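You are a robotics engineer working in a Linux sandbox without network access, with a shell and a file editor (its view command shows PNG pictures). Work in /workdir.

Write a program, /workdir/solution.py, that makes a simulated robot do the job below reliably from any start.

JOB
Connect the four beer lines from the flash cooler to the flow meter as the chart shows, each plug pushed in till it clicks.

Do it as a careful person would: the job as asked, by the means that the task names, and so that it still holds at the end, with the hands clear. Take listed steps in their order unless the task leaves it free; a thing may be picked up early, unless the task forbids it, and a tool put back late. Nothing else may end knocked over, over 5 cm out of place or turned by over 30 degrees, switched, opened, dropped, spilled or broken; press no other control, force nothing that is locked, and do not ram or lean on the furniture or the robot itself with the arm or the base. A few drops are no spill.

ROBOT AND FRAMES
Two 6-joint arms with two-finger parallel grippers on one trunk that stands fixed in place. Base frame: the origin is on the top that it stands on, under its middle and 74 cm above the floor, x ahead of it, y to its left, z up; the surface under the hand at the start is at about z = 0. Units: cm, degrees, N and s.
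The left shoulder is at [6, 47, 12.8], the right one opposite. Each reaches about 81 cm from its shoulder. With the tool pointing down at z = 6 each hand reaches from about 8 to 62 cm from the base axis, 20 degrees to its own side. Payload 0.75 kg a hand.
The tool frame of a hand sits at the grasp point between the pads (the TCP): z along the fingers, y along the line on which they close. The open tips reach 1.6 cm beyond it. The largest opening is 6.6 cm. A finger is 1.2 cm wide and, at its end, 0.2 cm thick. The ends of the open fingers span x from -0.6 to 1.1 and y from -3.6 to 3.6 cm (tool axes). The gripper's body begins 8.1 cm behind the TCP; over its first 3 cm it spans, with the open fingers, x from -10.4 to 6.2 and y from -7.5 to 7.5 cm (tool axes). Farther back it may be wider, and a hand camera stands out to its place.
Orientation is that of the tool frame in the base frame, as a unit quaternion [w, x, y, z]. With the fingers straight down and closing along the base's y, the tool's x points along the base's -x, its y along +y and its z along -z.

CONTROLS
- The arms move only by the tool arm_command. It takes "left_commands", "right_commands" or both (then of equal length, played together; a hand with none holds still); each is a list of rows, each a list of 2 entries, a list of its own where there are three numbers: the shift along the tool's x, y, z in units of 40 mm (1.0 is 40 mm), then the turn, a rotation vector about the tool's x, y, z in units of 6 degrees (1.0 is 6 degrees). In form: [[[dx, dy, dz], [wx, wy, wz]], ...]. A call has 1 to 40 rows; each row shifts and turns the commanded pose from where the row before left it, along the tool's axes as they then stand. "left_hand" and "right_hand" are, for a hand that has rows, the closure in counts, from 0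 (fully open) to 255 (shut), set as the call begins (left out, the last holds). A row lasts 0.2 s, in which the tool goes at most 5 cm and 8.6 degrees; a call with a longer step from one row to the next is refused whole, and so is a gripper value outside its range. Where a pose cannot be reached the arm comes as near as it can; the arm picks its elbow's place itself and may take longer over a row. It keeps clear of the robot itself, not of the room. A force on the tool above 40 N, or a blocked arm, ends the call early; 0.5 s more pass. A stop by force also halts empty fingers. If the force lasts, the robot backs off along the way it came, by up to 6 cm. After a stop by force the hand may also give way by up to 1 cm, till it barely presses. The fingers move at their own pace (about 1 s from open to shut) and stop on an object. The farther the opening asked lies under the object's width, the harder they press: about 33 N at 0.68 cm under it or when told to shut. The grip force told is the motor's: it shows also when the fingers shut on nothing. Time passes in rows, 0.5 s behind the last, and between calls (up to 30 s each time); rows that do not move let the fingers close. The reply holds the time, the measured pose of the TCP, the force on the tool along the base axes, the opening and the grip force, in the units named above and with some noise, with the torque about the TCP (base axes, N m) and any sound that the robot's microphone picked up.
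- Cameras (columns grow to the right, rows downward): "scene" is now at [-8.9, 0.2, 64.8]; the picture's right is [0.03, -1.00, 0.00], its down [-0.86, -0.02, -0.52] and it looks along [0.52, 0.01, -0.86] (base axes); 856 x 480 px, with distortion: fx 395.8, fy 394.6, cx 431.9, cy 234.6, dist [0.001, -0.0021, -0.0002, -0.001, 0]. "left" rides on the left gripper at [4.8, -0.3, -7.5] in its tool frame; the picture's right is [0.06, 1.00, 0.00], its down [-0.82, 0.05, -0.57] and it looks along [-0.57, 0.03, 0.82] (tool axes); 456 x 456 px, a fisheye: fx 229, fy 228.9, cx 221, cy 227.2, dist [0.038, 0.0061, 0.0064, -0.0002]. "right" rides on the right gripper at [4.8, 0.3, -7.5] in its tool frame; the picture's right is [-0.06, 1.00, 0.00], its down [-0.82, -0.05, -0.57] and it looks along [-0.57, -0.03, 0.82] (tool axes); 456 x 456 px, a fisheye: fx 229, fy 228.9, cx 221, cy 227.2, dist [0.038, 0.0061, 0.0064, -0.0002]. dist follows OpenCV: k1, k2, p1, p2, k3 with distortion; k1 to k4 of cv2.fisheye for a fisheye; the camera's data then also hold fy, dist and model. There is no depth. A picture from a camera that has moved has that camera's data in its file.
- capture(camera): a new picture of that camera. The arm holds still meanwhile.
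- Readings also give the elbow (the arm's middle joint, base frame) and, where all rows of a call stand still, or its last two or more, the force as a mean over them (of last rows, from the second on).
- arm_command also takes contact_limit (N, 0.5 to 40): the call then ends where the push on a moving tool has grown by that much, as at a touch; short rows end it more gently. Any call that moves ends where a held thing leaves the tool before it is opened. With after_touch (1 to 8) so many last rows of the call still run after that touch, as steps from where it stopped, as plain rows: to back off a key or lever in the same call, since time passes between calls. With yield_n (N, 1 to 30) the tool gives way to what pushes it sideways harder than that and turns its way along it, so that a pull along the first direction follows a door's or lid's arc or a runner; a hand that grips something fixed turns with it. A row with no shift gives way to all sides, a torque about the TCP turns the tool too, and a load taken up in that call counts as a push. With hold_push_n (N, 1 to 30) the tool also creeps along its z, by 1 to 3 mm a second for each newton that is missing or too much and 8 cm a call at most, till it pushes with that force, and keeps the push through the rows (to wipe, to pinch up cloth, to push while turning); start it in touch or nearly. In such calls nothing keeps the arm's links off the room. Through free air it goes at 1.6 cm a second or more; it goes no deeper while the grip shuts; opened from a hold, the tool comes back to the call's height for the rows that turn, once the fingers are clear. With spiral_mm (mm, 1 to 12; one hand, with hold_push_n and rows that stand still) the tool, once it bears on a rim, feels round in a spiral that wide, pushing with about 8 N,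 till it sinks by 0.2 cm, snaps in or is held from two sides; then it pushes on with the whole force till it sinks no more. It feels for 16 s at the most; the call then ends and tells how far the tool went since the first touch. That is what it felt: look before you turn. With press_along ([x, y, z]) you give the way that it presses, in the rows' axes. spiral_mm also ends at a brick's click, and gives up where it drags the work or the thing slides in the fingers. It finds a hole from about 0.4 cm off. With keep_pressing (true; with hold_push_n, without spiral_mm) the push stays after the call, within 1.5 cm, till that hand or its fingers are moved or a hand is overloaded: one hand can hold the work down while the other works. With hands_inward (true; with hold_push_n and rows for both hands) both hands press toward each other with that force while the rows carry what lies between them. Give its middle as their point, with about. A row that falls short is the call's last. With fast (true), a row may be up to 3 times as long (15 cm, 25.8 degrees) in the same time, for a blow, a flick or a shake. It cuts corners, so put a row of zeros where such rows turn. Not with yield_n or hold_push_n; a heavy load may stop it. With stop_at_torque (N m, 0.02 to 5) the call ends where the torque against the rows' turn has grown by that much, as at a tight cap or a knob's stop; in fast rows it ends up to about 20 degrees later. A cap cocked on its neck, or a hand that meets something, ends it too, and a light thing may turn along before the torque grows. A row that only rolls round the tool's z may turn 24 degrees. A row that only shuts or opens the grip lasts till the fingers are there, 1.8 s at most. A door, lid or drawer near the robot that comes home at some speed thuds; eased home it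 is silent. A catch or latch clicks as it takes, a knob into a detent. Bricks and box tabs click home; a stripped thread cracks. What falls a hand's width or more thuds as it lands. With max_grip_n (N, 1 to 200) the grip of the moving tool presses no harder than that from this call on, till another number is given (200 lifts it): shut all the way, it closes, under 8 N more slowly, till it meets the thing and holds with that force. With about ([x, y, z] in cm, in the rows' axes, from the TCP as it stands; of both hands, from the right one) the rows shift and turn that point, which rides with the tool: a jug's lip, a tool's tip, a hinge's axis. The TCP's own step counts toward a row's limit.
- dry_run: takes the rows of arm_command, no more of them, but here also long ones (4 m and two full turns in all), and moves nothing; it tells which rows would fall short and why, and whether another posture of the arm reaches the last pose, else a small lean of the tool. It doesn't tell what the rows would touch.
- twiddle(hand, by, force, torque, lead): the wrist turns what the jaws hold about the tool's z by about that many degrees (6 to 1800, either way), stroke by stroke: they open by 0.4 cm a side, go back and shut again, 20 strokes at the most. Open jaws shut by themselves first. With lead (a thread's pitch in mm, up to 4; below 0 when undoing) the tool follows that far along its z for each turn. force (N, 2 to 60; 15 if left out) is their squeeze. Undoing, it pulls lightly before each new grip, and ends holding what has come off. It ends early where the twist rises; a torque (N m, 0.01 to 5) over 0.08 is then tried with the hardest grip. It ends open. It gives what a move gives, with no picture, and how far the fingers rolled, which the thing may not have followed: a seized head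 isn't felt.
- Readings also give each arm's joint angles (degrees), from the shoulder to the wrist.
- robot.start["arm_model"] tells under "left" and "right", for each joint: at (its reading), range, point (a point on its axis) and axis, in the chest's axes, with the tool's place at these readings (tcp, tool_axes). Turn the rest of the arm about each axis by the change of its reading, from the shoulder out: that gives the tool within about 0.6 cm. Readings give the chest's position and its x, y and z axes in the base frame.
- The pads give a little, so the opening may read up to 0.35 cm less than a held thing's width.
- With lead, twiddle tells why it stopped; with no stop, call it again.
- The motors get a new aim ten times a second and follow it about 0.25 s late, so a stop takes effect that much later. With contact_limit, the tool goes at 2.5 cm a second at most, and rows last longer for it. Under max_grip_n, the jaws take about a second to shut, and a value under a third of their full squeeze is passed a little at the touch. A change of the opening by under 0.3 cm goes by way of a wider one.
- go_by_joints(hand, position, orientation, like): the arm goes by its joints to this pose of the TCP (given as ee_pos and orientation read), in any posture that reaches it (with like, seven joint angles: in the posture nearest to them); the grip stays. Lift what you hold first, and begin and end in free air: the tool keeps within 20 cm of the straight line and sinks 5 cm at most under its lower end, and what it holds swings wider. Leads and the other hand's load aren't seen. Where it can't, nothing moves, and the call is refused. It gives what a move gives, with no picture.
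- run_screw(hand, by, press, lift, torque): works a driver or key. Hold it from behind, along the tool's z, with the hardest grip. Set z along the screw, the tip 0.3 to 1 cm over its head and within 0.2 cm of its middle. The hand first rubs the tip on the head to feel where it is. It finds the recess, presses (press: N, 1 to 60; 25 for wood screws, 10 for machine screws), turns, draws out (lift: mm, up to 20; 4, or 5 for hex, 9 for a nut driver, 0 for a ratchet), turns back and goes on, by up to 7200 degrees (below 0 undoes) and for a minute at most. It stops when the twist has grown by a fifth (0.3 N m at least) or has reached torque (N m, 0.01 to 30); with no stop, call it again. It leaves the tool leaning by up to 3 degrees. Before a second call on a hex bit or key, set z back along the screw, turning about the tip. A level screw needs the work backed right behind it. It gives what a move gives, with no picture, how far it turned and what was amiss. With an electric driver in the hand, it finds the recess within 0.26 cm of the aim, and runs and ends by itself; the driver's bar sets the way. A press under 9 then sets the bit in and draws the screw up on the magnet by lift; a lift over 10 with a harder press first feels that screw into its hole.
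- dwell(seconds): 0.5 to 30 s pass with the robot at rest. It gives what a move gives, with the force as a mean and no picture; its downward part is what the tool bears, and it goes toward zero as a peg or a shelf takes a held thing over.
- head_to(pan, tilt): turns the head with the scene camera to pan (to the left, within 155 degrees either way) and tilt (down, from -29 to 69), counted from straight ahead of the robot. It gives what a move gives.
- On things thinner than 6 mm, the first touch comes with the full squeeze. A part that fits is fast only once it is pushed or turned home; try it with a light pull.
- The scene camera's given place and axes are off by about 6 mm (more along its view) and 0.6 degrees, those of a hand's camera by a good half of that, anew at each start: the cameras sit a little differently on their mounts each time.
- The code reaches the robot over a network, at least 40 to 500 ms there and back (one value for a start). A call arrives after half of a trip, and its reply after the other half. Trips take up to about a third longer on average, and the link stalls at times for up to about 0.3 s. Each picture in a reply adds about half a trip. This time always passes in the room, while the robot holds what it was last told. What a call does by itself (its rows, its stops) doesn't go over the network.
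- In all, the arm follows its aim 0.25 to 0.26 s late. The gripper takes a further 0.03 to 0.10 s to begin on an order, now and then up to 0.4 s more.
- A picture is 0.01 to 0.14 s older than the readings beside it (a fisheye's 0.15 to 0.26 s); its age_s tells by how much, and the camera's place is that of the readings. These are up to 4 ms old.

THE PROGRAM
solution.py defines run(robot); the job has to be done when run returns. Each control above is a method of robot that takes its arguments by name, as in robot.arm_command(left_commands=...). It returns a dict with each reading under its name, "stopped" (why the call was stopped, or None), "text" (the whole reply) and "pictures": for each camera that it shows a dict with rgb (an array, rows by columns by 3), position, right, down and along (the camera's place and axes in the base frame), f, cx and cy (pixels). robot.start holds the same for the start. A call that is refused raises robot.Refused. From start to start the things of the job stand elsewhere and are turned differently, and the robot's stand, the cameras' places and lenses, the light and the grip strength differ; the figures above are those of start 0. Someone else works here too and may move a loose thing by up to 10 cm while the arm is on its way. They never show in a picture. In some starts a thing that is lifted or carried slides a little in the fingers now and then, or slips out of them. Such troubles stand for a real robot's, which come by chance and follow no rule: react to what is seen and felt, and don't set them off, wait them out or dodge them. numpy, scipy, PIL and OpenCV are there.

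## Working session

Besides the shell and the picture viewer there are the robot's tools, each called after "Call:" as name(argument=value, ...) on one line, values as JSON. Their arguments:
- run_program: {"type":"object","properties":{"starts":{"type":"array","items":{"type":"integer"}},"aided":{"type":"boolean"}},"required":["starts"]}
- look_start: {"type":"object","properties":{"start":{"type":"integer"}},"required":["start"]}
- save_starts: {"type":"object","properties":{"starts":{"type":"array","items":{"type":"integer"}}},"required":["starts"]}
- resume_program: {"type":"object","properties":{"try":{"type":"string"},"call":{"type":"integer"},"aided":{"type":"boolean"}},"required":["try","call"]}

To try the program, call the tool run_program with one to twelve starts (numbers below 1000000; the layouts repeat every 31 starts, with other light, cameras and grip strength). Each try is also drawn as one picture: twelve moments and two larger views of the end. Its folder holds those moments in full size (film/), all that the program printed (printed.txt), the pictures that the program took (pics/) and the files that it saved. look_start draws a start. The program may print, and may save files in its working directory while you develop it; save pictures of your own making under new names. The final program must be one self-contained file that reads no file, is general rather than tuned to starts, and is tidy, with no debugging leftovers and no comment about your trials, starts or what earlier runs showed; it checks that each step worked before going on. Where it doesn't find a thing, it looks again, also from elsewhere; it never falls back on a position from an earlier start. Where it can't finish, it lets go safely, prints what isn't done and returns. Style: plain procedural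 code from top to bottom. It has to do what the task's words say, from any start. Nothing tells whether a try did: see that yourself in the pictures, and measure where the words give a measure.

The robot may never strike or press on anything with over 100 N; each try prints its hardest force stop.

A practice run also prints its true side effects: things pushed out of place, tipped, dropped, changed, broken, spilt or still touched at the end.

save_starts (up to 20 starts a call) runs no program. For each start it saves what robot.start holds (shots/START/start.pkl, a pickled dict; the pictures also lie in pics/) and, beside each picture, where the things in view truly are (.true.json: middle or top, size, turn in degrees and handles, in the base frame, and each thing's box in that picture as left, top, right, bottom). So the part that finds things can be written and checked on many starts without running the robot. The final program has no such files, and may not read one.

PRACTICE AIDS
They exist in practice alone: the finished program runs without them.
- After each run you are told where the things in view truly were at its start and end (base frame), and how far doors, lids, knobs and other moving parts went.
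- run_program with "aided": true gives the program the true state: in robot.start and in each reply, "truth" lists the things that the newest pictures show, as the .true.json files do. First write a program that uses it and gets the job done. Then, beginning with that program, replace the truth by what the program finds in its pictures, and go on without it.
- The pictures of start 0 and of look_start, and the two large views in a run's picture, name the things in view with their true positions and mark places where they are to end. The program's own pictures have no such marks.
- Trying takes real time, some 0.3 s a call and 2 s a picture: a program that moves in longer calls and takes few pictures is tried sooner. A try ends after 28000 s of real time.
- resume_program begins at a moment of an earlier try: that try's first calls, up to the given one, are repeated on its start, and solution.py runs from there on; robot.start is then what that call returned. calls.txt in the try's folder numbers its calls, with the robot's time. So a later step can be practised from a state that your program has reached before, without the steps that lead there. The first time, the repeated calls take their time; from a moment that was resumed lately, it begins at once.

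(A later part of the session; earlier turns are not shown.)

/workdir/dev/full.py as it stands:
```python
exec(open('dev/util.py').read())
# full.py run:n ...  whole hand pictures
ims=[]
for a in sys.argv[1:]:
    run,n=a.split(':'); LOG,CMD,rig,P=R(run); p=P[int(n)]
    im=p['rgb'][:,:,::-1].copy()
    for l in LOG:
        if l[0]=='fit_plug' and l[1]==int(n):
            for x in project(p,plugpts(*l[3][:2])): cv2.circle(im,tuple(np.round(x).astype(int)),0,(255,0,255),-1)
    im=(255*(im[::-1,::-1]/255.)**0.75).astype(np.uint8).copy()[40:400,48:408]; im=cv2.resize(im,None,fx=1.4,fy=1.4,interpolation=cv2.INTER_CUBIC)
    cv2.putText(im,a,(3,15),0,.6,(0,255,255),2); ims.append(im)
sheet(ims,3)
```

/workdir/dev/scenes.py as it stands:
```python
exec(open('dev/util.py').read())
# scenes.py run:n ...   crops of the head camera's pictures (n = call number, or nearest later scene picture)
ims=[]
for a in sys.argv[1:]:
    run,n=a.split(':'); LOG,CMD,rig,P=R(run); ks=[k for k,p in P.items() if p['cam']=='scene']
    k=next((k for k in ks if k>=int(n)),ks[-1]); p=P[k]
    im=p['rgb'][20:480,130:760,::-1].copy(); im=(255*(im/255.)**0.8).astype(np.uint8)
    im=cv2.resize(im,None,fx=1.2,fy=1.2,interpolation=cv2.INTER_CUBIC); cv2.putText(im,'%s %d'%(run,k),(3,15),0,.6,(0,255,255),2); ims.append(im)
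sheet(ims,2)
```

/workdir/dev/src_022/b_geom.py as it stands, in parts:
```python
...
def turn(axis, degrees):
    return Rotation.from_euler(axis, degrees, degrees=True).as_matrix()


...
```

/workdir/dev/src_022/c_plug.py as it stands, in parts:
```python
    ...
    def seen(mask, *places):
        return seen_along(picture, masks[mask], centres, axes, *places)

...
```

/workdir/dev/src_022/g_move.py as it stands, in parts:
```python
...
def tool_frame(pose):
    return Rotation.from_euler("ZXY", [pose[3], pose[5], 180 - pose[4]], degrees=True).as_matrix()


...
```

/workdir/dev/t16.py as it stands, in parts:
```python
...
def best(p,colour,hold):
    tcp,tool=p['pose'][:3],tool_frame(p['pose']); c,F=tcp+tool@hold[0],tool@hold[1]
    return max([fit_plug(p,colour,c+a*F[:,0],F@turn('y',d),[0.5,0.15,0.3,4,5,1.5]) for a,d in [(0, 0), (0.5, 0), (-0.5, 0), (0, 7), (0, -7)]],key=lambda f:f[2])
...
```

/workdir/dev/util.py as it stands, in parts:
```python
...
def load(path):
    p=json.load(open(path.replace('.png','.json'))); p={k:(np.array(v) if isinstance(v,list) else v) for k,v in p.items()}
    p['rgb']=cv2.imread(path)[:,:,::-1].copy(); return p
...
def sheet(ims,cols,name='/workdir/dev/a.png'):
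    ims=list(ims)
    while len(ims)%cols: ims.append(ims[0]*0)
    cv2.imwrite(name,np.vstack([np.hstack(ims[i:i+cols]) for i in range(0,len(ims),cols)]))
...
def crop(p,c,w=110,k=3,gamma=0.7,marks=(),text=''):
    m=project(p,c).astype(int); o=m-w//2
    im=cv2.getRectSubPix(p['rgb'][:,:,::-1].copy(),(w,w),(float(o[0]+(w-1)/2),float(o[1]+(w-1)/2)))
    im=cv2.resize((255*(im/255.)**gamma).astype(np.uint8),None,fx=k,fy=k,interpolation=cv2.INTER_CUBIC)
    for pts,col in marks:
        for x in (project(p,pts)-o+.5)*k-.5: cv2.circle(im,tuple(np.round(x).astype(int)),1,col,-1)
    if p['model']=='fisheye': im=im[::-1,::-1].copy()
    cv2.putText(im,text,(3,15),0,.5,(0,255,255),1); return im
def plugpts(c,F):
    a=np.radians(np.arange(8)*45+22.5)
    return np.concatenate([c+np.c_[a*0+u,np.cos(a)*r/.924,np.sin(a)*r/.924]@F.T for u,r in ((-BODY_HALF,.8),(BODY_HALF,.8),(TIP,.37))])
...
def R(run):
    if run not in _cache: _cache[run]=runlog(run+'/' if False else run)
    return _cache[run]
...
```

View /workdir/dev/a.png

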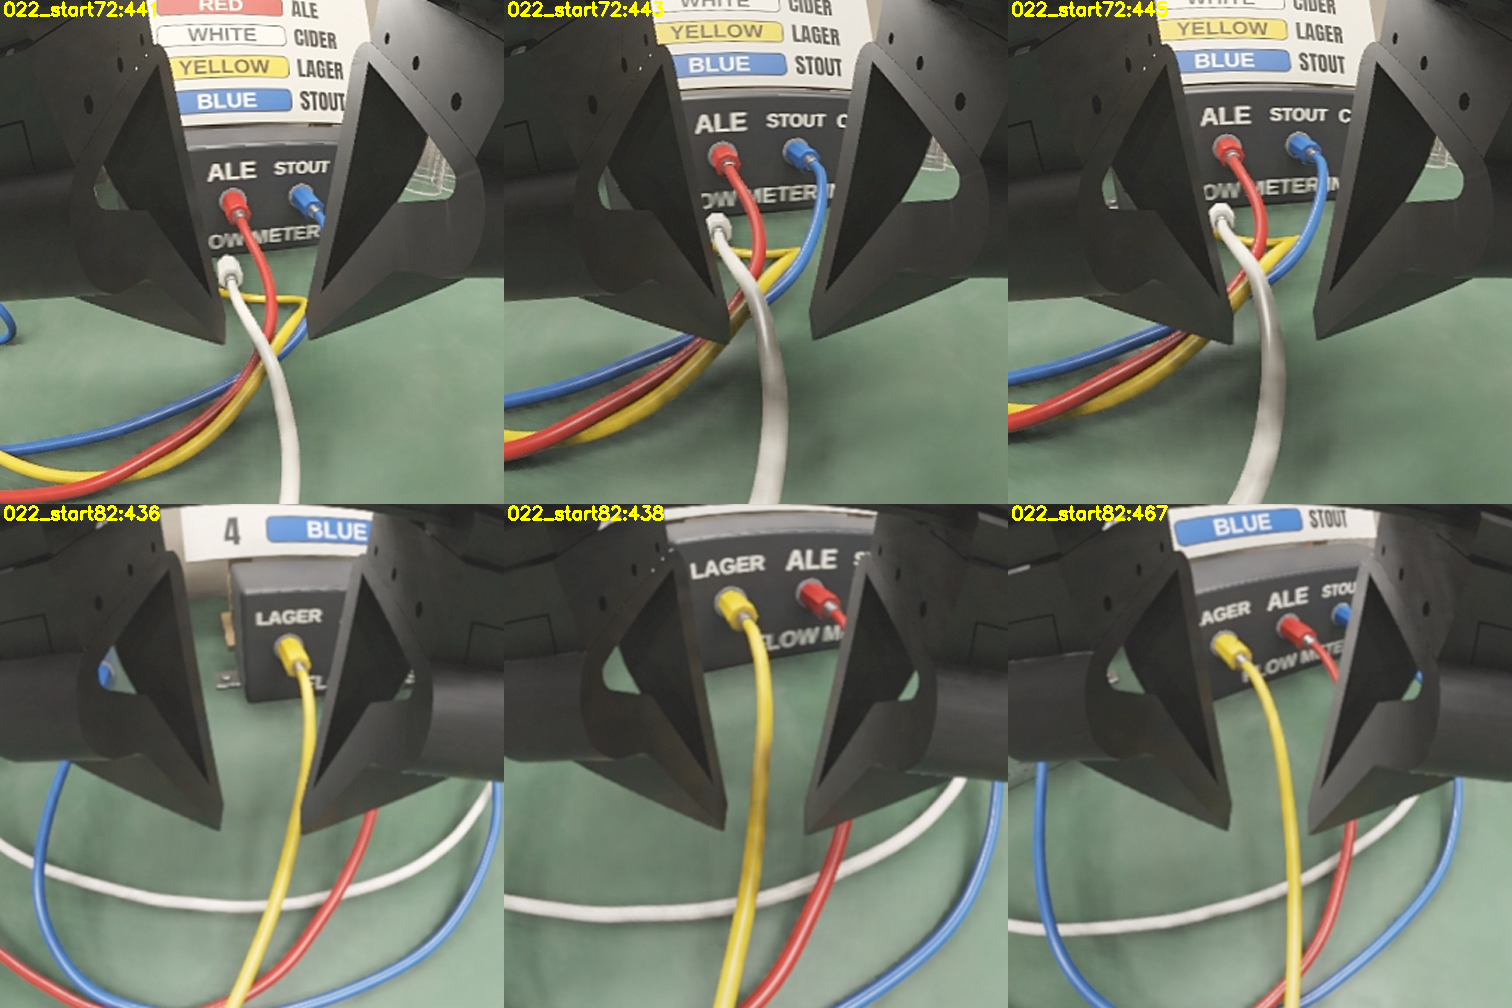

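```bash
cd /workdir; python3 dev/scenes.py 022_start72:77 022_start72:103 022_start72:222 022_start72:265 022_start72:352 022_start72:628; grep "loose_plugs white" runs/022_start72/log.txt | head -14
```

```text
  25   83 loose_plugs white cooler 0.96 [48.22 38.22  0.8 ] 90 white meter 0.91 [ 51.52 -19.38   0.8 ] -90
  51  179 loose_plugs white meter 0.99 [ 51.52 -19.68   0.8 ] -90 white cooler 0.96 [48.22 38.22  0.8 ] 90
  77  270 loose_plugs white meter 1.00 [ 51.52 -16.98   0.8 ] -80 white cooler 0.98 [40.72 39.42  0.8 ] 70
 103  381 loose_plugs white meter 0.91 [ 34.72 -10.98   0.8 ] -10 white cooler 0.86 [36.82 27.12  0.8 ] 40
 129  457 loose_plugs white meter 0.94 [ 35.02 -11.28   0.8 ] -10 white cooler 0.36 [32.62 24.72  0.8 ] 30
 180  577 loose_plugs white cooler 0.91 [36.52 27.12  0.8 ] 30 white meter 0.88 [ 35.02 -11.28   0.8 ] -10
 222  697 loose_plugs white meter 0.95 [32.32 -3.78  0.8 ] 20 white cooler 0.90 [36.52 27.12  0.8 ] 30
 265  799 loose_plugs white meter 0.95 [32.32 -3.48  0.8 ] 20
 308  914 loose_plugs white meter 0.96 [33.22 -3.18  0.8 ] -20
 352 1020 loose_plugs white meter 0.96 [33.22 -3.18  0.8 ] -20
 395 1148 loose_plugs white meter 0.37 [46.12 -2.88  0.8 ] -30
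 438 1266 loose_plugs white meter 0.58 [48.52 -4.08  0.8 ] 0
 459 1355 loose_plugs white meter 0.64 [48.82 -4.08  0.8 ] 0
 481 1440 loose_plugs white meter 0.66 [48.52 -4.08  0.8 ] 0
```

View /workdir/dev/a.png

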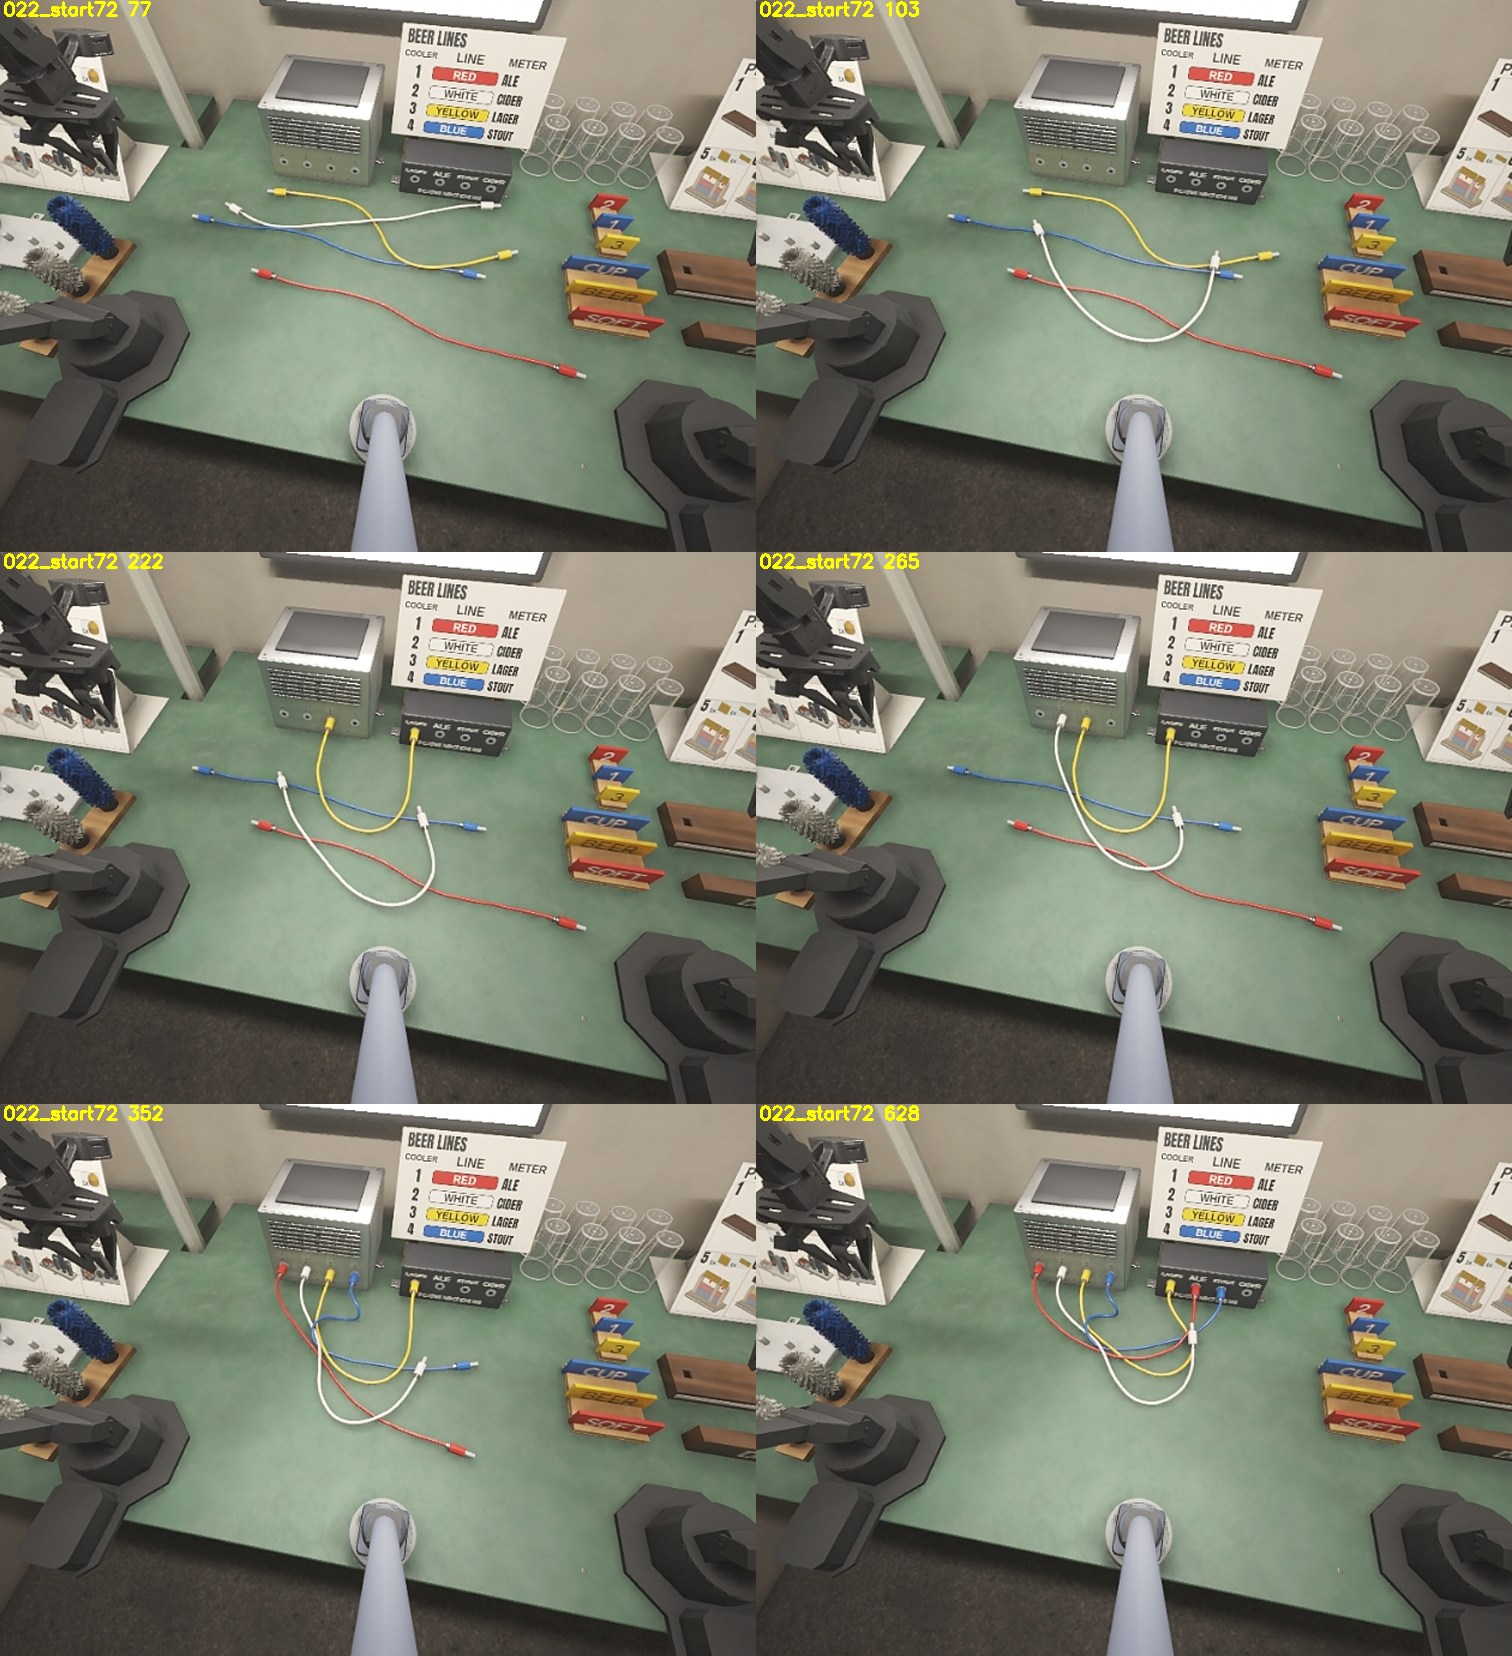

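```bash
cd /workdir; cat > dev/t25.py <<'E'
exec(open('dev/util.py').read())
# all first holds of "plug in" picks
for d in sorted(glob.glob('runs/%s*/log.pkl'%sys.argv[1])):
    run=d.split('/')[1]
    LOG,CMD,rig=pickle.load(open(d,'rb'))
    for i,l in enumerate(LOG):
        if l[0]=='next_step' and l[3]: plan=l[3][1]; job=l[3][0]
        if l[0]=='aim_grasp': aimed=l[3]
        if l[0]=='pick_up' and plan['kind']=='plug in' and aimed is not None:
            c=[c for c in CMD if c['n']<=l[1]][-1]; h=LOG[i-1]
            txt=''
            if h[0]=='held_plug' and h[3] is not None:
                hold=h[2][-1]; seen=h[3]; txt='d %s z %.2f rot %s'%((seen[0]-hold[0])@hold[1],seen[0]@hold[1][:,2],Rotation.from_matrix(hold[1].T@seen[1]).as_euler('ZYX',degrees=True).round())
            if not l[3] or abs(aimed[1][5])>=15: print(run[4:],l[1],job[0][:3],'ok' if l[3] else 'NO',c['hand'][0],c['pose'].round(1),'seen z %.1f'%aimed[0][2],'w',c['w'],txt)
E
python3 dev/t25.py 022; grep -c "move FAILED" runs/022*/log.txt
```

```text
start59 65 yel ok l [ 45.1  44.1   2.4  32.5  45.1 -20.2] seen z 0.8 w 1.56 d [-0.03  0.    0.02] z -1.48 rot [-1.  3. -1.]
start59 348 red NO l [18.6 39.8  2.7 79.2 45.8 20.3] seen z 0.9 w 1.54 d [-0.37 -0.04 -0.3 ] z -1.80 rot [ 2. -0.  1.]
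start59 368 red ok l [18.4 39.8  2.6 80.9 45.7 20.5] seen z 0.8 w 1.56 d [-0.44 -0.03 -0.23] z -1.73 rot [ 2. -0. -2.]
start59 412 red ok l [  14.6   -8.1    2.2 -109.2   32.4  -20.8] seen z 0.4 w 1.56 d [ 0.03 -0.12 -0.17] z -1.67 rot [-0. -3. -2.]
start62 67 yel ok l [ 41.3  -2.9   2.1 -86.4  22.3  20.1] seen z 0.4 w 1.57 d [-0.08  0.03 -0.13] z -1.63 rot [ 0. -3.  0.]
start62 152 whi NO l [32.1 33.6  3.3 90.6 45.8  0.3] seen z 0.5 w 0.0 
start62 171 whi NO l [32.  33.7  3.2 89.7 45.6  0.1] seen z 0.5 w 0.0 
start62 317 blu NO l [22.8 42.7  2.6 94.5 45.8 20.4] seen z 0.6 w 1.54 d [-0.19 -0.04 -0.3 ] z -1.80 rot [ 1. -0. -3.]
start62 337 blu ok l [22.6 42.5  2.5 93.9 45.8 20.6] seen z 0.6 w 1.53 d [-0.1  -0.09 -0.24] z -1.74 rot [ 1.  1. -2.]
start64 430 red ok l [ 15.3  -8.3   3.3 -96.6  21.1 -20.4] seen z 1.5 w 1.54 d [ 0.27  0.1  -0.16] z -1.66 rot [-1. -7.  3.]
start76 39 yel ok l [ 38.7  -6.9   1.8 -92.   21.6  19.9] seen z 0.2 w 1.53 d [0.39 0.04 0.01] z -1.49 rot [-1. -1.  1.]
start76 81 whi ok r [ 39.3 -15.4   1.6 -93.9  22.3  20.3] seen z -0.1 w 1.55 d [ 0.21 -0.04 -0.2 ] z -1.70 rot [-0.  1. -1.]
start76 336 red NO l [11.3 33.8  3.  83.8 45.9 20.5] seen z 0.9 w 1.42 d [-0.27 -0.04 -0.55] z -2.05 rot [ 1. -4.  3.]
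start76 356 red NO l [11.4 34.   2.9 83.8 46.1 20.1] seen z 0.9 w 1.46 d [-0.49 -0.08 -0.5 ] z -2.00 rot [ 2. -3.  2.]
start80 76 yel ok l [ 42.2  34.8   1.9  65.5  45.3 -20.1] seen z 0.6 w 1.57 d [0.19 0.08 0.07] z -1.43 rot [-0. -1.  4.]
start80 300 whi ok r [ 40.6 -16.9   2.  -69.9  22.6  20. ] seen z 0.3 w 1.47 d [-0.12 -0.02 -0.04] z -1.54 rot [-0. -1.  4.]
start81 38 yel ok r [ 46.  -20.6   1.8 -87.7  22.3  19.8] seen z 0.1 w 1.57 d [ 0.06  0.   -0.05] z -1.55 rot [ 1. -2.  0.]
start81 81 whi ok r [ 53.5 -31.8   1.7 -63.1  32.9  20. ] seen z 0.1 w 1.58 d [ 0.18 -0.04  0.04] z -1.46 rot [-1. -0.  1.]
start82 39 yel ok l [ 40.4 -12.7   2.2 -78.4  44.6  20.1] seen z 0.6 w 1.55 d [ 0.12  0.03 -0.13] z -1.63 rot [ 1. -3.  1.]
start82 82 whi ok l [ 39.5  48.2   2.  101.6  45.2 -25. ] seen z 0.5 w 1.55 d [0.32 0.11 0.04] z -1.53 rot [-1. -1.  1.]
start82 220 whi ok r [ 41.5  -8.1   2.7 -30.2  44.8  19.6] seen z 1.1 w 1.47 d [ 0.13 -0.    0.01] z -1.49 rot [ 0. -6.  0.]
start82 263 red NO l [25.9 49.   2.3 83.2 45.6 20.6] seen z 0.4 w 1.52 d [-0.06  0.08 -0.25] z -1.75 rot [ 1. -1.  2.]
start82 283 red NO l [25.6 49.2  2.2 83.8 45.7 20.8] seen z 0.5 w 1.53 d [-0.06  0.09 -0.31] z -1.81 rot [ 2. -1.  1.]
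start88 308 red NO l [22.7 40.5  1.6 84.1 45.7 20.7] seen z -0.3 w 1.53 d [-0.06  0.01 -0.3 ] z -1.80 rot [ 0.  2. -2.]
start88 328 red NO l [22.5 40.5  1.6 84.3 45.4 20.6] seen z -0.3 w 1.53 d [ 0.08  0.01 -0.31] z -1.81 rot [0. 1. 1.]
start88 436 red NO l [19.  41.5  1.7 93.1 45.8 20.7] seen z -0.2 w 1.55 d [-0.1  -0.04 -0.35] z -1.85 rot [1. 2. 2.]
start88 456 red NO l [19.  41.6  1.6 95.1 45.7 20.5] seen z -0.2 w 1.56 d [-0.16 -0.02 -0.26] z -1.76 rot [ 1.  2. -1.]
start90 39 yel ok l [ 40.7  49.    2.6  88.1  44.7 -20.1] seen z 1.0 w 1.53 d [-0.    0.06 -0.13] z -1.63 rot [-2. -5.  2.]
start90 82 yel NO r [ 42.8  -7.1   2.  -88.   21.8  19.9] seen z 0.1 w 1.57 d [-0.1   0.04 -0.33] z -1.83 rot [-0. -4. -0.]
start90 344 red NO l [18.8 39.6  2.6 81.5 45.5 20.5] seen z 0.9 w 1.52 d [-0.3   0.07 -0.25] z -1.75 rot [ 1. -1. -2.]
start90 407 red NO l [  15.    -7.5    2.7 -106.9   21.4  -21. ] seen z 0.5 w 1.45 d [ 0.11  0.16 -0.46] z -1.96 rot [-1. -5. -4.]
start90 427 red NO r [  15.    -8.6    2.7 -105.1   23.   -20.3] seen z 0.8 w 1.54 d [-0.54  0.06 -0.35] z -1.85 rot [-1. -5.  1.]
runs/022_start59/log.txt:0
runs/022_start62/log.txt:0
runs/022_start64/log.txt:0
runs/022_start72/log.txt:2
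runs/022_start76/log.txt:0
runs/022_start80/log.txt:0
runs/022_start81/log.txt:1
runs/022_start82/log.txt:0
runs/022_start88/log.txt:1
runs/022_start90/log.txt:0
```

```bash
cd /workdir; python3 dev/t25.py 019 | cut -c1-150; python3 dev/sum.py 019_start33; python3 dev/sum.py 022_start62; python3 dev/sum.py 022_start88;  python3 dev/sum.py 022_start64
```

```text
start33 84 whi ok l [ 42.4 -13.2   2.9 -78.   31.4  19.8] seen z 0.8 w 1.46 d [ 0.39 -0.03 -0.42] z -1.92 rot [ 3. -8.  6.]
start35 57 yel ok l [ 46.8  -5.1   2.8 -93.   22.3  19.9] seen z 0.8 w 1.48 d [-0.69 -0.01 -0.5 ] z -2.00 rot [ 4. -3. -0.]
start35 102 whi ok r [ 47.8 -17.4   2.2 -88.8  22.1  19.8] seen z 0.6 w 1.58 d [-0.07  0.02 -0.04] z -1.54 rot [ 0. -3. -1.]
start36 39 yel ok l [ 46.1  -2.5   2.1 -86.5  21.2  19.2] seen z 0.5 w 1.54 d [ 0.4   0.04 -0.01] z -1.51 rot [ 0. -2.  0.]
start36 166 whi ok r [ 53.1 -19.6   2.4 -81.   22.4  19.6] seen z 0.9 w 1.52 d [-0.07 -0.04 -0.  ] z -1.50 rot [ 0. -6. -3.]
start36 407 red ok l [23.  43.6  2.6 81.3 45.8 20.6] seen z 0.8 w 1.53 d [-0.29  0.12 -0.28] z -1.78 rot [ 1. -4.  2.]
start48 65 yel ok r [ 41.8 -19.6   2.  -89.9  22.5  19.7] seen z 0.4 w 1.56 d [-0.07  0.03  0.01] z -1.49 rot [-0. -2. -1.]
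start48 107 whi ok l [ 39.1  31.4   1.8  89.7  45.1 -20.2] seen z 0.2 w 1.56 d [ 0.13  0.03 -0.01] z -1.51 rot [-0.  0.  2.]
start51 65 yel ok r [ 41.  -13.3   2.5 -77.8  21.8  20.2] seen z 1.1 w 1.59 d [-0.11 -0.04  0.05] z -1.45 rot [ -0. -10.  -3.]
start58 94 yel ok r [ 44.4 -25.    1.9 -84.8  33.2  20.2] seen z 0.1 w 1.55 d [ 0.05 -0.01 -0.29] z -1.79 rot [ 1. -3. -0.]
start59 39 yel ok l [ 40.9  49.1   2.6  88.3  44.9 -20.3] seen z 1.0 w 1.59 d [ 0.14  0.01 -0.08] z -1.58 rot [-3. -4.  2.]
start59 83 yel ok r [ 42.5  -7.4   2.  -86.8  22.9  19.6] seen z 0.2 w 1.45 d [-0.34 -0.03 -0.25] z -1.75 rot [ 0. -3.  3.]
start59 363 red ok l [18.5 39.8  2.7 80.8 45.6 20.3] seen z 0.8 w 1.51 d [-0.19 -0.05 -0.36] z -1.86 rot [ 2. -1. -0.]
start59 506 yel NO l [ 29.4  12.5   2.3 -49.5  44.6  10.1] seen z 1.5 w 1.48 d [ 0.89 -0.02  0.88] z -0.47 rot [ 0.  7. -1.]
start59 526 yel NO l [ 29.4  13.    2.4 -50.   44.9   9.8] seen z 1.6 w 1.48 d [ 0.86 -0.02  0.74] z -0.61 rot [ 0.  8. -1.]
## 019_start33
25 yel mL  (38,-7) -80/22/10 in click
70 whi mL  (42,-14) -80/33/20 @105the held thing left the tool; th in @107the arm was blocked (hand on som @108the arm was blocked (hand on som noclick @117the arm was blocked (hand on som @118the arm was blocked (hand on som @119the arm was blocked (hand on som noclick @123the arm was blocked (hand on som @124the arm was blocked (hand on som @125the arm was blocked (hand on som @126the arm was blocked (hand on som noclick @130the arm was blocked (hand on som @131the arm was blocked (hand on som @132the arm was blocked (hand on som @133the arm was blocked (hand on som noclick @142the arm was blocked (hand on som @143the arm was blocked (hand on som @144the arm was blocked (hand on som noclick @148the arm was blocked (hand on som @149the arm was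 blocked (hand on som @150the arm was blocked (hand on som @151the arm was blocked (hand on som noclick @155the arm was blocked (hand on som @156the arm was blocked (hand on som @157the arm was blocked (hand on som @158the arm was blocked (hand on som noclick
165 whi cL  (34,37) 70/45/0 shake miss shake in noclick click
229 yel cL  (29,50) 90/45/0 in click
276 red cL  (26,34) 60/45/0 shake miss shake miss in click
348 blu mR  (27,-10) -80/22/0 in click
390 blu cL MOVE (17,42) 90/25/30 @404the held thing left the tool; th moveFAIL@404 FAILED @405left hand out of reach, approach @406left hand out of reach, approach moveFAIL@406
408 blu cL MOVE (17,42) 90/25/30
434 blu cL  (23,36) 70/45/0 in click
481 red mL  (14,-8) -120/33/-10 in @519the arm was blocked; the command @520the arm was blocked; the command noclick @529the arm was blocked (hand on som click
## 022_start62
25 yel cL MOVE (41,53) 90/5/0
51 yel mL  (41,-2) -80/22/20 in click
97 whi mR  (38,-24) -90/22/10 in click
139 whi cL  (33,36) 90/45/0 pickFAILED w 0.00 FAILED
158 whi cL  (33,36) 80/45/0 pickFAILED w 0.00 FAILED
177 whi cL MOVE (33,36) 80/25/-10 pickFAILED w 0.02 FAILED
196 whi cL PULL (31,25) -90/5/0 pickFAILED w 0.01 FAILED
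215 yel cL  (26,54) 100/45/0 in click
259 blu mR  (27,-14) -80/22/0 in click
303 blu cL  (23,45) 90/45/20 pickFAILED w 1.54 FAILED
323 blu cL  (23,45) 90/45/20 in click
366 red mL  (21,-3) -90/22/0 in @403the arm was blocked; the command noclick click
420 red cL  (33,51) 70/45/0 in click
463 whi cL  (33,37) 80/45/0 in click
## 022_start88
25 yel mR  (46,-23) -80/22/10 in click
67 whi cL  (42,28) 90/45/-10 in noclick click
121 yel cL  (40,35) 60/45/0 in click
165 whi mR  (38,-15) -70/22/0 in click
207 blu cL  (34,44) 80/45/0 in click
250 blu mR  (31,-12) -50/22/0 in click
294 red cL  (22,41) 80/45/20 pickFAILED w 1.53 FAILED
314 red cL  (22,41) 80/45/20 pickFAILED w 1.53 FAILED
334 red cL MOVE (22,41) -100/25/-20 moveFAIL@348 FAILED
352 red cL PULL (22,26) -90/5/0
380 red mR  (18,-14) -90/22/-10 in click
422 red cL  (19,42) 90/45/20 pickFAILED w 1.55 FAILED
442 red cL  (19,42) 90/45/20 pickFAILED w 1.56 FAILED
462 red cL MOVE (18,42) 100/5/30
488 red cL  (25,35) 60/45/0 in click
## 022_start64
25 yel mL  (37,-8) -80/33/10 shake in click
73 whi mR MOVE (44,-13) 100/25/-10
99 whi cL  (34,42) 90/45/0 in click
144 whi mR  (33,-14) -70/22/0 in click
186 yel cL  (28,50) 90/45/0 in click
233 blu mR  (26,-10) -80/22/0 in click
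275 red cL  (25,34) 70/45/0 shake miss shake miss in noclick click
358 blu cL PULL (18,37) 100/45/0
384 blu cL  (26,21) 80/45/0 enterFAIL FAILED
416 red mL  (13,-9) -100/22/-20 shake in click
459 blu cL  (36,20) -70/45/10 @465left hand out of reach, approach @466left hand out of reach, approach @467left hand out of reach, approach @474left hand out of reach, approach shake miss in noclick click
```

```bash
cd /workdir; awk '$1>=139 && $1<=172' runs/022_start62/log.txt | grep -v "loose_plugs \(red\|blue\|yel\)" | cut -c1-200; python3 dev/full.py 022_start62:142 022_start62:144 022_start62:161
```

```text
 139  374 loose_plugs white cooler 0.92 [33.52 33.7   0.8 ] 90
 139  374 next_step ========== ((white, cooler), {kind: plug in, hand: left, centre: [32.89 36.11  0.8 ], yaw: 90.00, score: 12.20}) grasp [32.89 35.2   2.   90.   45.    0.  ] to [35.05 32.58  7.72  
 142  385 fit_plug ([32.03 34.17  0.5 ], ypr[90.1 -2.6  2.4], 0.64)
 142  385 fit_plug ([32.03 34.11  0.56], ypr[90.1 -2.3  2.8], 0.63)
 142  385 fit_plug ([32.01 34.21  0.46], ypr[90.  -2.7 10. ], 0.64)
 142  385 plug_on_table ([32.03 34.17  0.5 ], 90.09)
 144  390 fit_plug ([32.15 34.38  0.51], ypr[90.6 -1.7  1.8], 0.50)
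 144  390 fit_plug ([32.15 34.22  0.59], ypr[90.7 -1.4  3.8], 0.50)
 144  390 fit_plug ([32.14 34.54  0.61], ypr[90.8  2.9 14.7], 0.48)
 144  390 plug_on_table ([32.15 34.38  0.51], 90.64)
 144  390 aim_grasp ([32.15 34.38  0.51], [32.16 33.47  1.71 90.64 45.    0.  ])
 147  396 touch True at [32.14 33.54  2.84 90.65 45.41  0.08]
 150  400 touch True at [32.16 33.52  2.8  90.56 45.41  0.29]
 152  403 pick_up FAILED w 0.00
 154  407 carry_out False
 158  423 loose_plugs white cooler 0.71 [33.52 33.7   0.8 ] 80
 158  423 next_step ========== ((white, cooler), {kind: plug in, hand: left, centre: [32.89 36.11  0.8 ], yaw: 80.00, score: 12.20}) grasp [32.74 35.22  2.   80.   45.    0.  ] to [35.05 32.58  7.72  
 161  433 fit_plug ([31.93 34.47  0.32], ypr[89.4 -3.5  0.7], 0.61)
 161  433 fit_plug ([31.91 34.36  0.44], ypr[89.4 -2.8  0.1], 0.60)
 161  433 fit_plug ([31.96 34.48  0.35], ypr[90.4 -2.4 29.7], 0.58)
 161  433 plug_on_table ([31.93 34.47  0.32], 89.45)
 163  438 fit_plug ([32.11 34.56  0.48], ypr[89.3 -0.9  1.7], 0.53)
 163  438 fit_plug ([32.11 34.46  0.54], ypr[89.4 -0.4  1.6], 0.53)
 163  438 fit_plug ([32.1  34.55  0.5 ], ypr[89.3 -0.7 15.7], 0.51)
 163  438 plug_on_table ([32.11 34.46  0.54], 89.43)
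 163  438 aim_grasp ([32.11 34.46  0.54], [32.1  33.55  1.74 89.43 45.    0.  ])
 166  443 touch True at [32.09 33.56  2.78 89.49 45.08  0.04]
 169  447 touch True at [32.12 33.62  2.85 89.35 45.26 -0.08]
 171  450 pick_up FAILED w 0.00
```

View /workdir/dev/a.png

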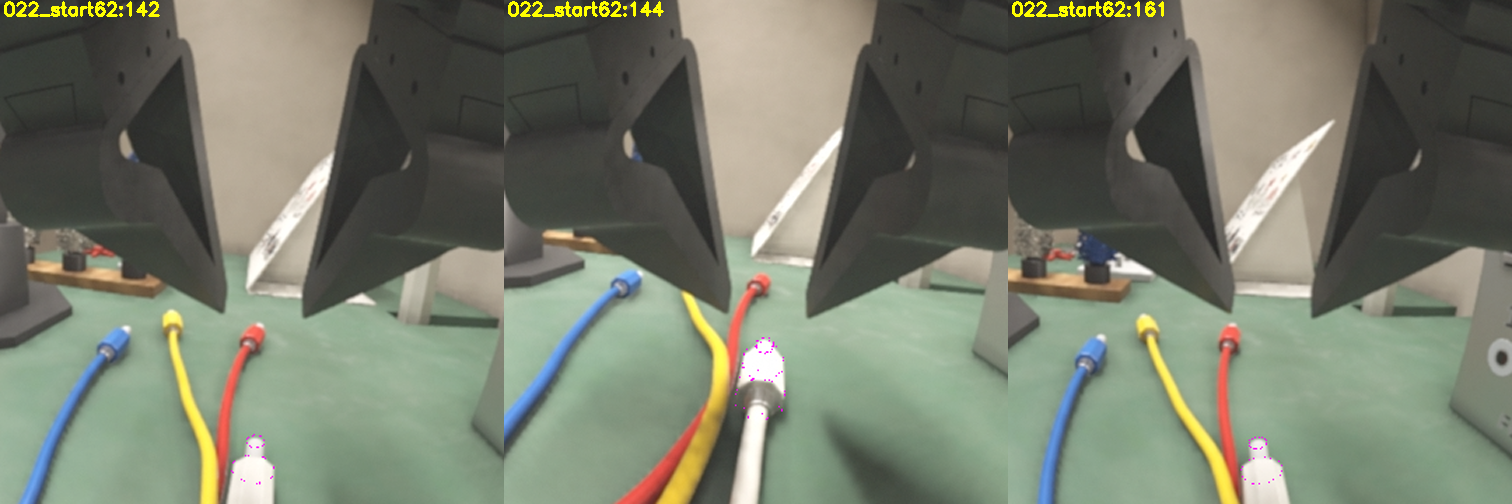

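```bash
cd /workdir; f(){ echo "## $1"; awk -v a=$2 -v b=$3 '$1>=a && $1<=b' runs/022_start$1/log.txt | grep -v "loose_plugs\|fit_plug" | cut -c1-190; }; f 64 397 415; f 64 459 476; f 88 334 351;
```

```text
## 64
 397 1063 touch True at [25.84 20.4   1.43 80.76 45.6   0.01]
 400 1066 held_plug q 0.52 offset [ 0.95  0.07 -0.62] in-hand ypr[ 0.4 20.8  2.7] w 1.53 tip [26.25 24.31 -0.06]
 400 1066 pick_up ok
 405 1091 bring_tip off [ 0.21 -0.12  0.3 ]
 406 1091 held_plug q 0.47 offset [ 0.85  0.04 -0.51] in-hand ypr[ 0.9 22.   4.7] w 1.52 tip [41.61 19.15  3.83]
 406 1091 fit_socket [45.67 21.61  6.23]
 406 1091 levelled None
 406 1091 enter_socket None
 409 1102 touch True at [29.77 18.73  1.63  5.43 45.34  0.22]
 412 1107 carry_out False
## 64
 459 1260 next_step ========== ((blue, cooler), {kind: plug in, hand: left, centre: [36.07 20.05  0.8 ], yaw: -70.00, score: 8.96}) grasp [ 35.54  20.83   2.13 -70.    45.    10.  ] to [35.3
 462 1271 plug_on_table ([37.89 20.43  0.84], -52.67)
 464 1276 plug_on_table ([37.46 20.68  0.67], -52.59)
 464 1276 aim_grasp ([37.46 20.68  0.67], [ 36.72  21.26   2.   -52.59  45.    10.  ])
 465 1280 !! arm_command ['left hand out of reach, approached as far as the arm can: ro']
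 466 1281 !! arm_command ['left hand out of reach, approached as far as the arm can: ro']
 467 1284 !! arm_command ['left hand out of reach, approached as far as the arm can: ro']
 467 1284 touch True at [ 37.03  21.3    1.99 -52.05  44.83   7.04]
 470 1289 touch True at [ 37.17  21.27   1.93 -51.14  45.17   6.39]
 473 1292 held_plug q 0.49 offset [ 0.79  0.09 -1.11] in-hand ypr[ 0.4 12.5 -1.9] w 1.48 tip [39.54 18.65  0.33]
 473 1292 pick_up ok
 474 1298 !! arm_command ['left hand out of reach, approached as far as the arm can: ro']
## 88
 334  882 next_step ========== ((red, cooler), {kind: move, hand: left, centre: [22.19 40.86  0.8 ], yaw: 80.00, score: 6.95}) grasp [  22.79   41.31    2.21 -100.     25.    -20.  ] to [  2
 337  896 plug_on_table ([23.52 41.14  0.53], 87.00)
 339  901 plug_on_table ([23.39 41.26  0.34], 87.58)
 339  901 aim_grasp ([23.39 41.26  0.34], [ 23.92  41.79   1.75 -92.42  25.   -20.  ])
 342  908 touch True at [ 23.97  41.73   2.04 -92.36  25.03 -19.92]
 345  912 touch True at [ 23.7   41.74   2.22 -92.52  25.11 -20.57]
 347  915 pick_up ok
 348  916 move FAILED [ 26.07  41.62   9.06 -92.68  25.25 -20.79] at [ 24.04  41.8    2.9  -92.16  24.94 -20.22] F [ 0.3 -0.5  1.5]
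 348  916 carry_out False
```

```bash
cd /workdir; f(){ echo "## $1"; awk -v a=$2 -v b=$3 '$1>=a && $1<=b' runs/022_start$1/log.txt | grep -v "loose_plugs\|fit_plug" | cut -c1-170; }; f 81 84 135; f 72 614 627
```

```text
## 81
  86  277 bring_tip off [-0.01  0.04 -0.02]
  87  277 held_plug q 0.46 offset [ 0.92  0.01 -1.52] in-hand ypr[-1.1 -6.3 -1.4] w 1.57 tip [ 46.48 -16.95   2.95]
  87  277 fit_socket [ 51.2  -17.02   4.55]
  87  277 levelled 33.0 -> 33.0
  88  282 bring_tip off [-0.    0.1   0.09]
  89  283 bring_tip off [-0.09 -0.07 -0.1 ]
  90  286 touch True at [ 47.7  -16.79   4.6   -1.43  32.16  -0.42]
  91  288 press f 4 off [ 0.02 -0.01  0.  ] F [-5.2  1.5  0.8] w 1.57 tcp [ 47.71 -16.79   4.58  -1.62  32.52  -0.24]
  92  288 held_plug q 0.52 offset [ 2.29 -0.02 -1.56] in-hand ypr[-2.1 22.9 -2.5] w 1.57 tip [ 52.75 -17.07   1.86]
  92  288 fit_socket [ 52.75 -16.85   4.16]
  95  301 bring_tip off [0.09 0.02 0.19]
  96  302 bring_tip off [0.04 0.07 0.32]
  97  303 bring_tip off [-0.04  0.04 -0.1 ]
  98  305 bring_tip off [0.05 0.14 0.07]
  99  306 press f 0 off [-0.32  0.05 -0.12] F [-5.4 -3.2 -0.7] w 1.53 tcp [ 47.67 -16.49   6.83  -1.4   32.78  -0.3 ]
 100  307 press f 3 off [-0.4   0.09 -0.16] F [-8.3 -1.9  1.3] w 1.53 tcp [ 47.68 -16.47   6.81  -1.18  32.52  -0.37]
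 101  314 press f 5 off [-0.36 -0.03 -0.31] F [-12.1  -3.   -0.9] w 1.53 tcp [ 47.72 -16.58   6.67  -1.4   32.41  -0.31]
 101  314 slide_in False off [ 0.01  0.01 -0.3 ]
 104  318 bring_tip off [-0.04 -0.09 -0.08]
 105  319 bring_tip off [0.12 0.11 0.35]
 106  320 bring_tip off [ 0.04 -0.05  0.09]
 107  321 bring_tip off [-0.    0.01 -0.07]
 108  323 press f 0 off [-0.32  0.22 -0.01] F [-4.  -1.6  0.1] w 1.53 tcp [ 47.69 -16.39   6.95  -1.37  32.41  -0.2 ]
 109  324 press f 3 off [-0.37  0.29 -0.03] F [-9.  -3.3  0.5] w 1.53 tcp [ 47.71 -16.34   6.93  -1.23  32.41  -0.12]
 110  330 press f 5 off [-0.35  0.23 -0.34] F [-10.2  -2.1   0.1] w 1.51 tcp [ 47.76 -16.41   6.63  -0.93  32.27  -0.33]
 110  330 slide_in False off [ 0.05  0.22 -0.35]
 112  333 levelled 33.0 -> 49.4
 113  336 bring_tip off [0.09 0.09 0.44]
 114  337 bring_tip off [-0.03  0.02 -0.02]
 115  340 touch True at [ 47.9  -16.39   4.29  -1.54  49.44  -0.05]
 116  342 press f 4 off [0.02 0.04 0.01] F [-6.6 -1.3  0.4] w 1.52 tcp [ 47.92 -16.37   4.29  -1.38  49.54   0.01]
 117  342 held_plug q 0.52 offset [ 2.8  -0.03 -0.79] in-hand ypr[-2.2 13.2 -1.6] w 1.52 tip [ 53.63 -16.65   2.82]
 117  342 fit_socket [ 53.61 -17.48   4.61]
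 120  348 bring_tip off [-0.04 -0.05  0.  ]
 121  350 bring_tip off [0.   0.19 0.42]
 122  351 bring_tip off [ 0.02 -0.06 -0.06]
 123  352 bring_tip off [ 0.01 -0.    0.06]
 124  353 press f 0 off [-0.24  0.15 -0.22] F [-6.1 -3.6  1.2] w 1.52 tcp [ 47.97 -17.05   6.01  -1.48  49.03  -0.21]
 125  355 press f 3 off [-0.32  0.22 -0.36] F [-7.5 -3.9 -0.5] w 1.51 tcp [ 48.05 -17.     5.87  -1.27  49.03  -0.3 ]
 126  362 press f 5 off [-0.25  0.1  -0.44] F [-9.4 -4.1 -0.8] w 1.50 tcp [ 48.19 -17.12   5.79  -1.32  49.03  -0.41]
 126  362 slide_in False off [ 0.28  0.07 -0.43]
 129  366 bring_tip off [-0.03 -0.07  0.07]
 130  367 bring_tip off [0.   0.19 0.22]
 131  369 bring_tip off [ 0.1  -0.05  0.08]
 132  370 bring_tip off [-0.12 -0.02 -0.13]
 133  371 press f 0 off [-0.02  0.04  0.05] F [-3.9 -2.8 -0.3] w 1.50 tcp [ 48.18 -17.17   6.43  -1.43  49.54  -0.1 ]
 134  372 press f 3 off [-0.26  0.16 -0.13] F [-8.1 -3.5  1.1] w 1.50 tcp [ 48.32 -17.07   6.28  -1.27  49.29  -0.3 ]
 135  374 press f 6 off [-0.35  0.2  -0.18] F [-10.9  -2.8   0.5] w 1.49 tcp [ 48.36 -17.05   6.22  -1.11  49.4   -0.5 ]
## 72
 614 1944 touch True at [41.33 -2.81  1.93 -0.18 25.65  0.75]
 616 1951 pick_up ok
 618 1957 move FAILED [35.5 -2.9 13.   0.  25.   0. ] at [42.14 -4.83  8.17 -1.49 24.15 -2.02] F [-0.5 -4.3 -3.1]
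 619 1959 !! arm_command ['stopped in row 7 (right hand): the force on the tool passed its limit at 40 N (the readings are from after the stop); the commanded pose is now
 619 1959 move FAILED [34.5  -4.83  9.17 -1.49 24.15 -2.02] at [41.29 -7.23  7.37 -4.88 26.03 -2.29] F [ 4.5  0.8 -0.2]
 621 1965 touch True at [41.18 -6.87  2.47 -4.33 26.47 -2.4 ]
 624 1970 carry_out False
```

```bash
cd /workdir; cat > dev/t26.py <<'E'
exec(open('dev/util.py').read())
# held plug fits: run:n ...
ims=[]
for a in sys.argv[1:]:
    run,n=a.split(':'); n=int(n); LOG,CMD,rig,P=R(run); p=P[n]
    fits=[l[3] for l in LOG if l[0]=='fit_plug' and l[1]==n]
    tool=tool_frame(p['pose']); F=turn('ZX',[p['pose'][3],p['pose'][5]])
    print(a,[(round(f[2],2),((f[0]-p['pose'][:3])@F).round(1).tolist()) for f in fits])
    first=max(fits[:5],key=lambda f:f[2]); best=max(fits,key=lambda f:f[2])
    ims.append(crop(p,first[0],110,3,0.8,[],a)); ims.append(crop(p,first[0],110,3,0.8,[(plugpts(*first[:2]),(255,0,255))],'%.2f'%first[2])); ims.append(crop(p,first[0],110,3,0.8,[(plugpts(*best[:2]),(255,0,255))],'%.2f'%best[2]))
sheet(ims,3)
E
python3 dev/t26.py 022_start81:87 022_start81:92 022_start81:117 022_start64:400
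```

```text
022_start81:87 [(0.46, [0.9, 0.0, -1.5]), (0.38, [1.7, 0.0, -1.4]), (0.46, [0.9, 0.0, -1.5]), (0.37, [1.3, 0.0, -1.4]), (0.46, [0.9, 0.0, -1.5])]
022_start81:92 [(0.44, [0.8, 0.0, -1.5]), (0.42, [1.2, -0.0, -1.6]), (0.44, [0.8, 0.0, -1.5]), (0.41, [1.2, -0.0, -1.5]), (0.44, [0.8, 0.0, -1.5]), (0.3, [0.3, 0.0, -1.5]), (0.44, [0.7, 0.0, -1.4]), (0.21, [-0.1, 0.0, -1.6]), (0.45, [0.8, 0.0, -1.5]), (0.44, [0.7, 0.0, -1.5]), (0.37, [0.9, 0.0, -1.4]), (0.44, [0.9, 0.0, -1.6]), (0.44, [0.8, 0.0, -1.5]), (0.52, [2.1, -0.0, -1.5]), (0.43, [1.1, -0.0, -1.7]), (0.42, [1.3, -0.0, -1.6]), (0.52, [2.3, -0.0, -1.6])]
022_start81:117 [(0.47, [2.7, -0.0, -0.7]), (0.46, [3.0, -0.0, -0.7]), (0.46, [2.7, -0.0, -0.7]), (0.52, [2.8, -0.0, -0.8]), (0.49, [2.8, -0.0, -0.6])]
022_start64:400 [(0.23, [0.6, -0.1, -0.9]), (0.29, [1.3, 0.2, -0.4]), (0.23, [0.5, -0.2, -0.9]), (0.2, [0.9, -0.0, -1.5]), (0.22, [1.0, -0.1, -1.2]), (0.27, [-0.4, 0.1, -0.5]), (0.18, [-1.0, 0.0, -1.1]), (0.27, [-0.6, -0.1, -1.3]), (0.25, [0.0, 0.1, -0.6]), (0.2, [0.1, -0.1, -1.3]), (0.27, [-0.4, -0.1, -1.4]), (0.22, [1.1, -0.1, -1.2]), (0.23, [0.6, -0.1, -0.9]), (0.26, [0.8, -0.2, -1.5]), (0.24, [1.9, -0.0, -1.2]), (0.25, [2.2, -0.0, -1.0]), (0.52, [1.0, 0.1, -0.6])]
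```

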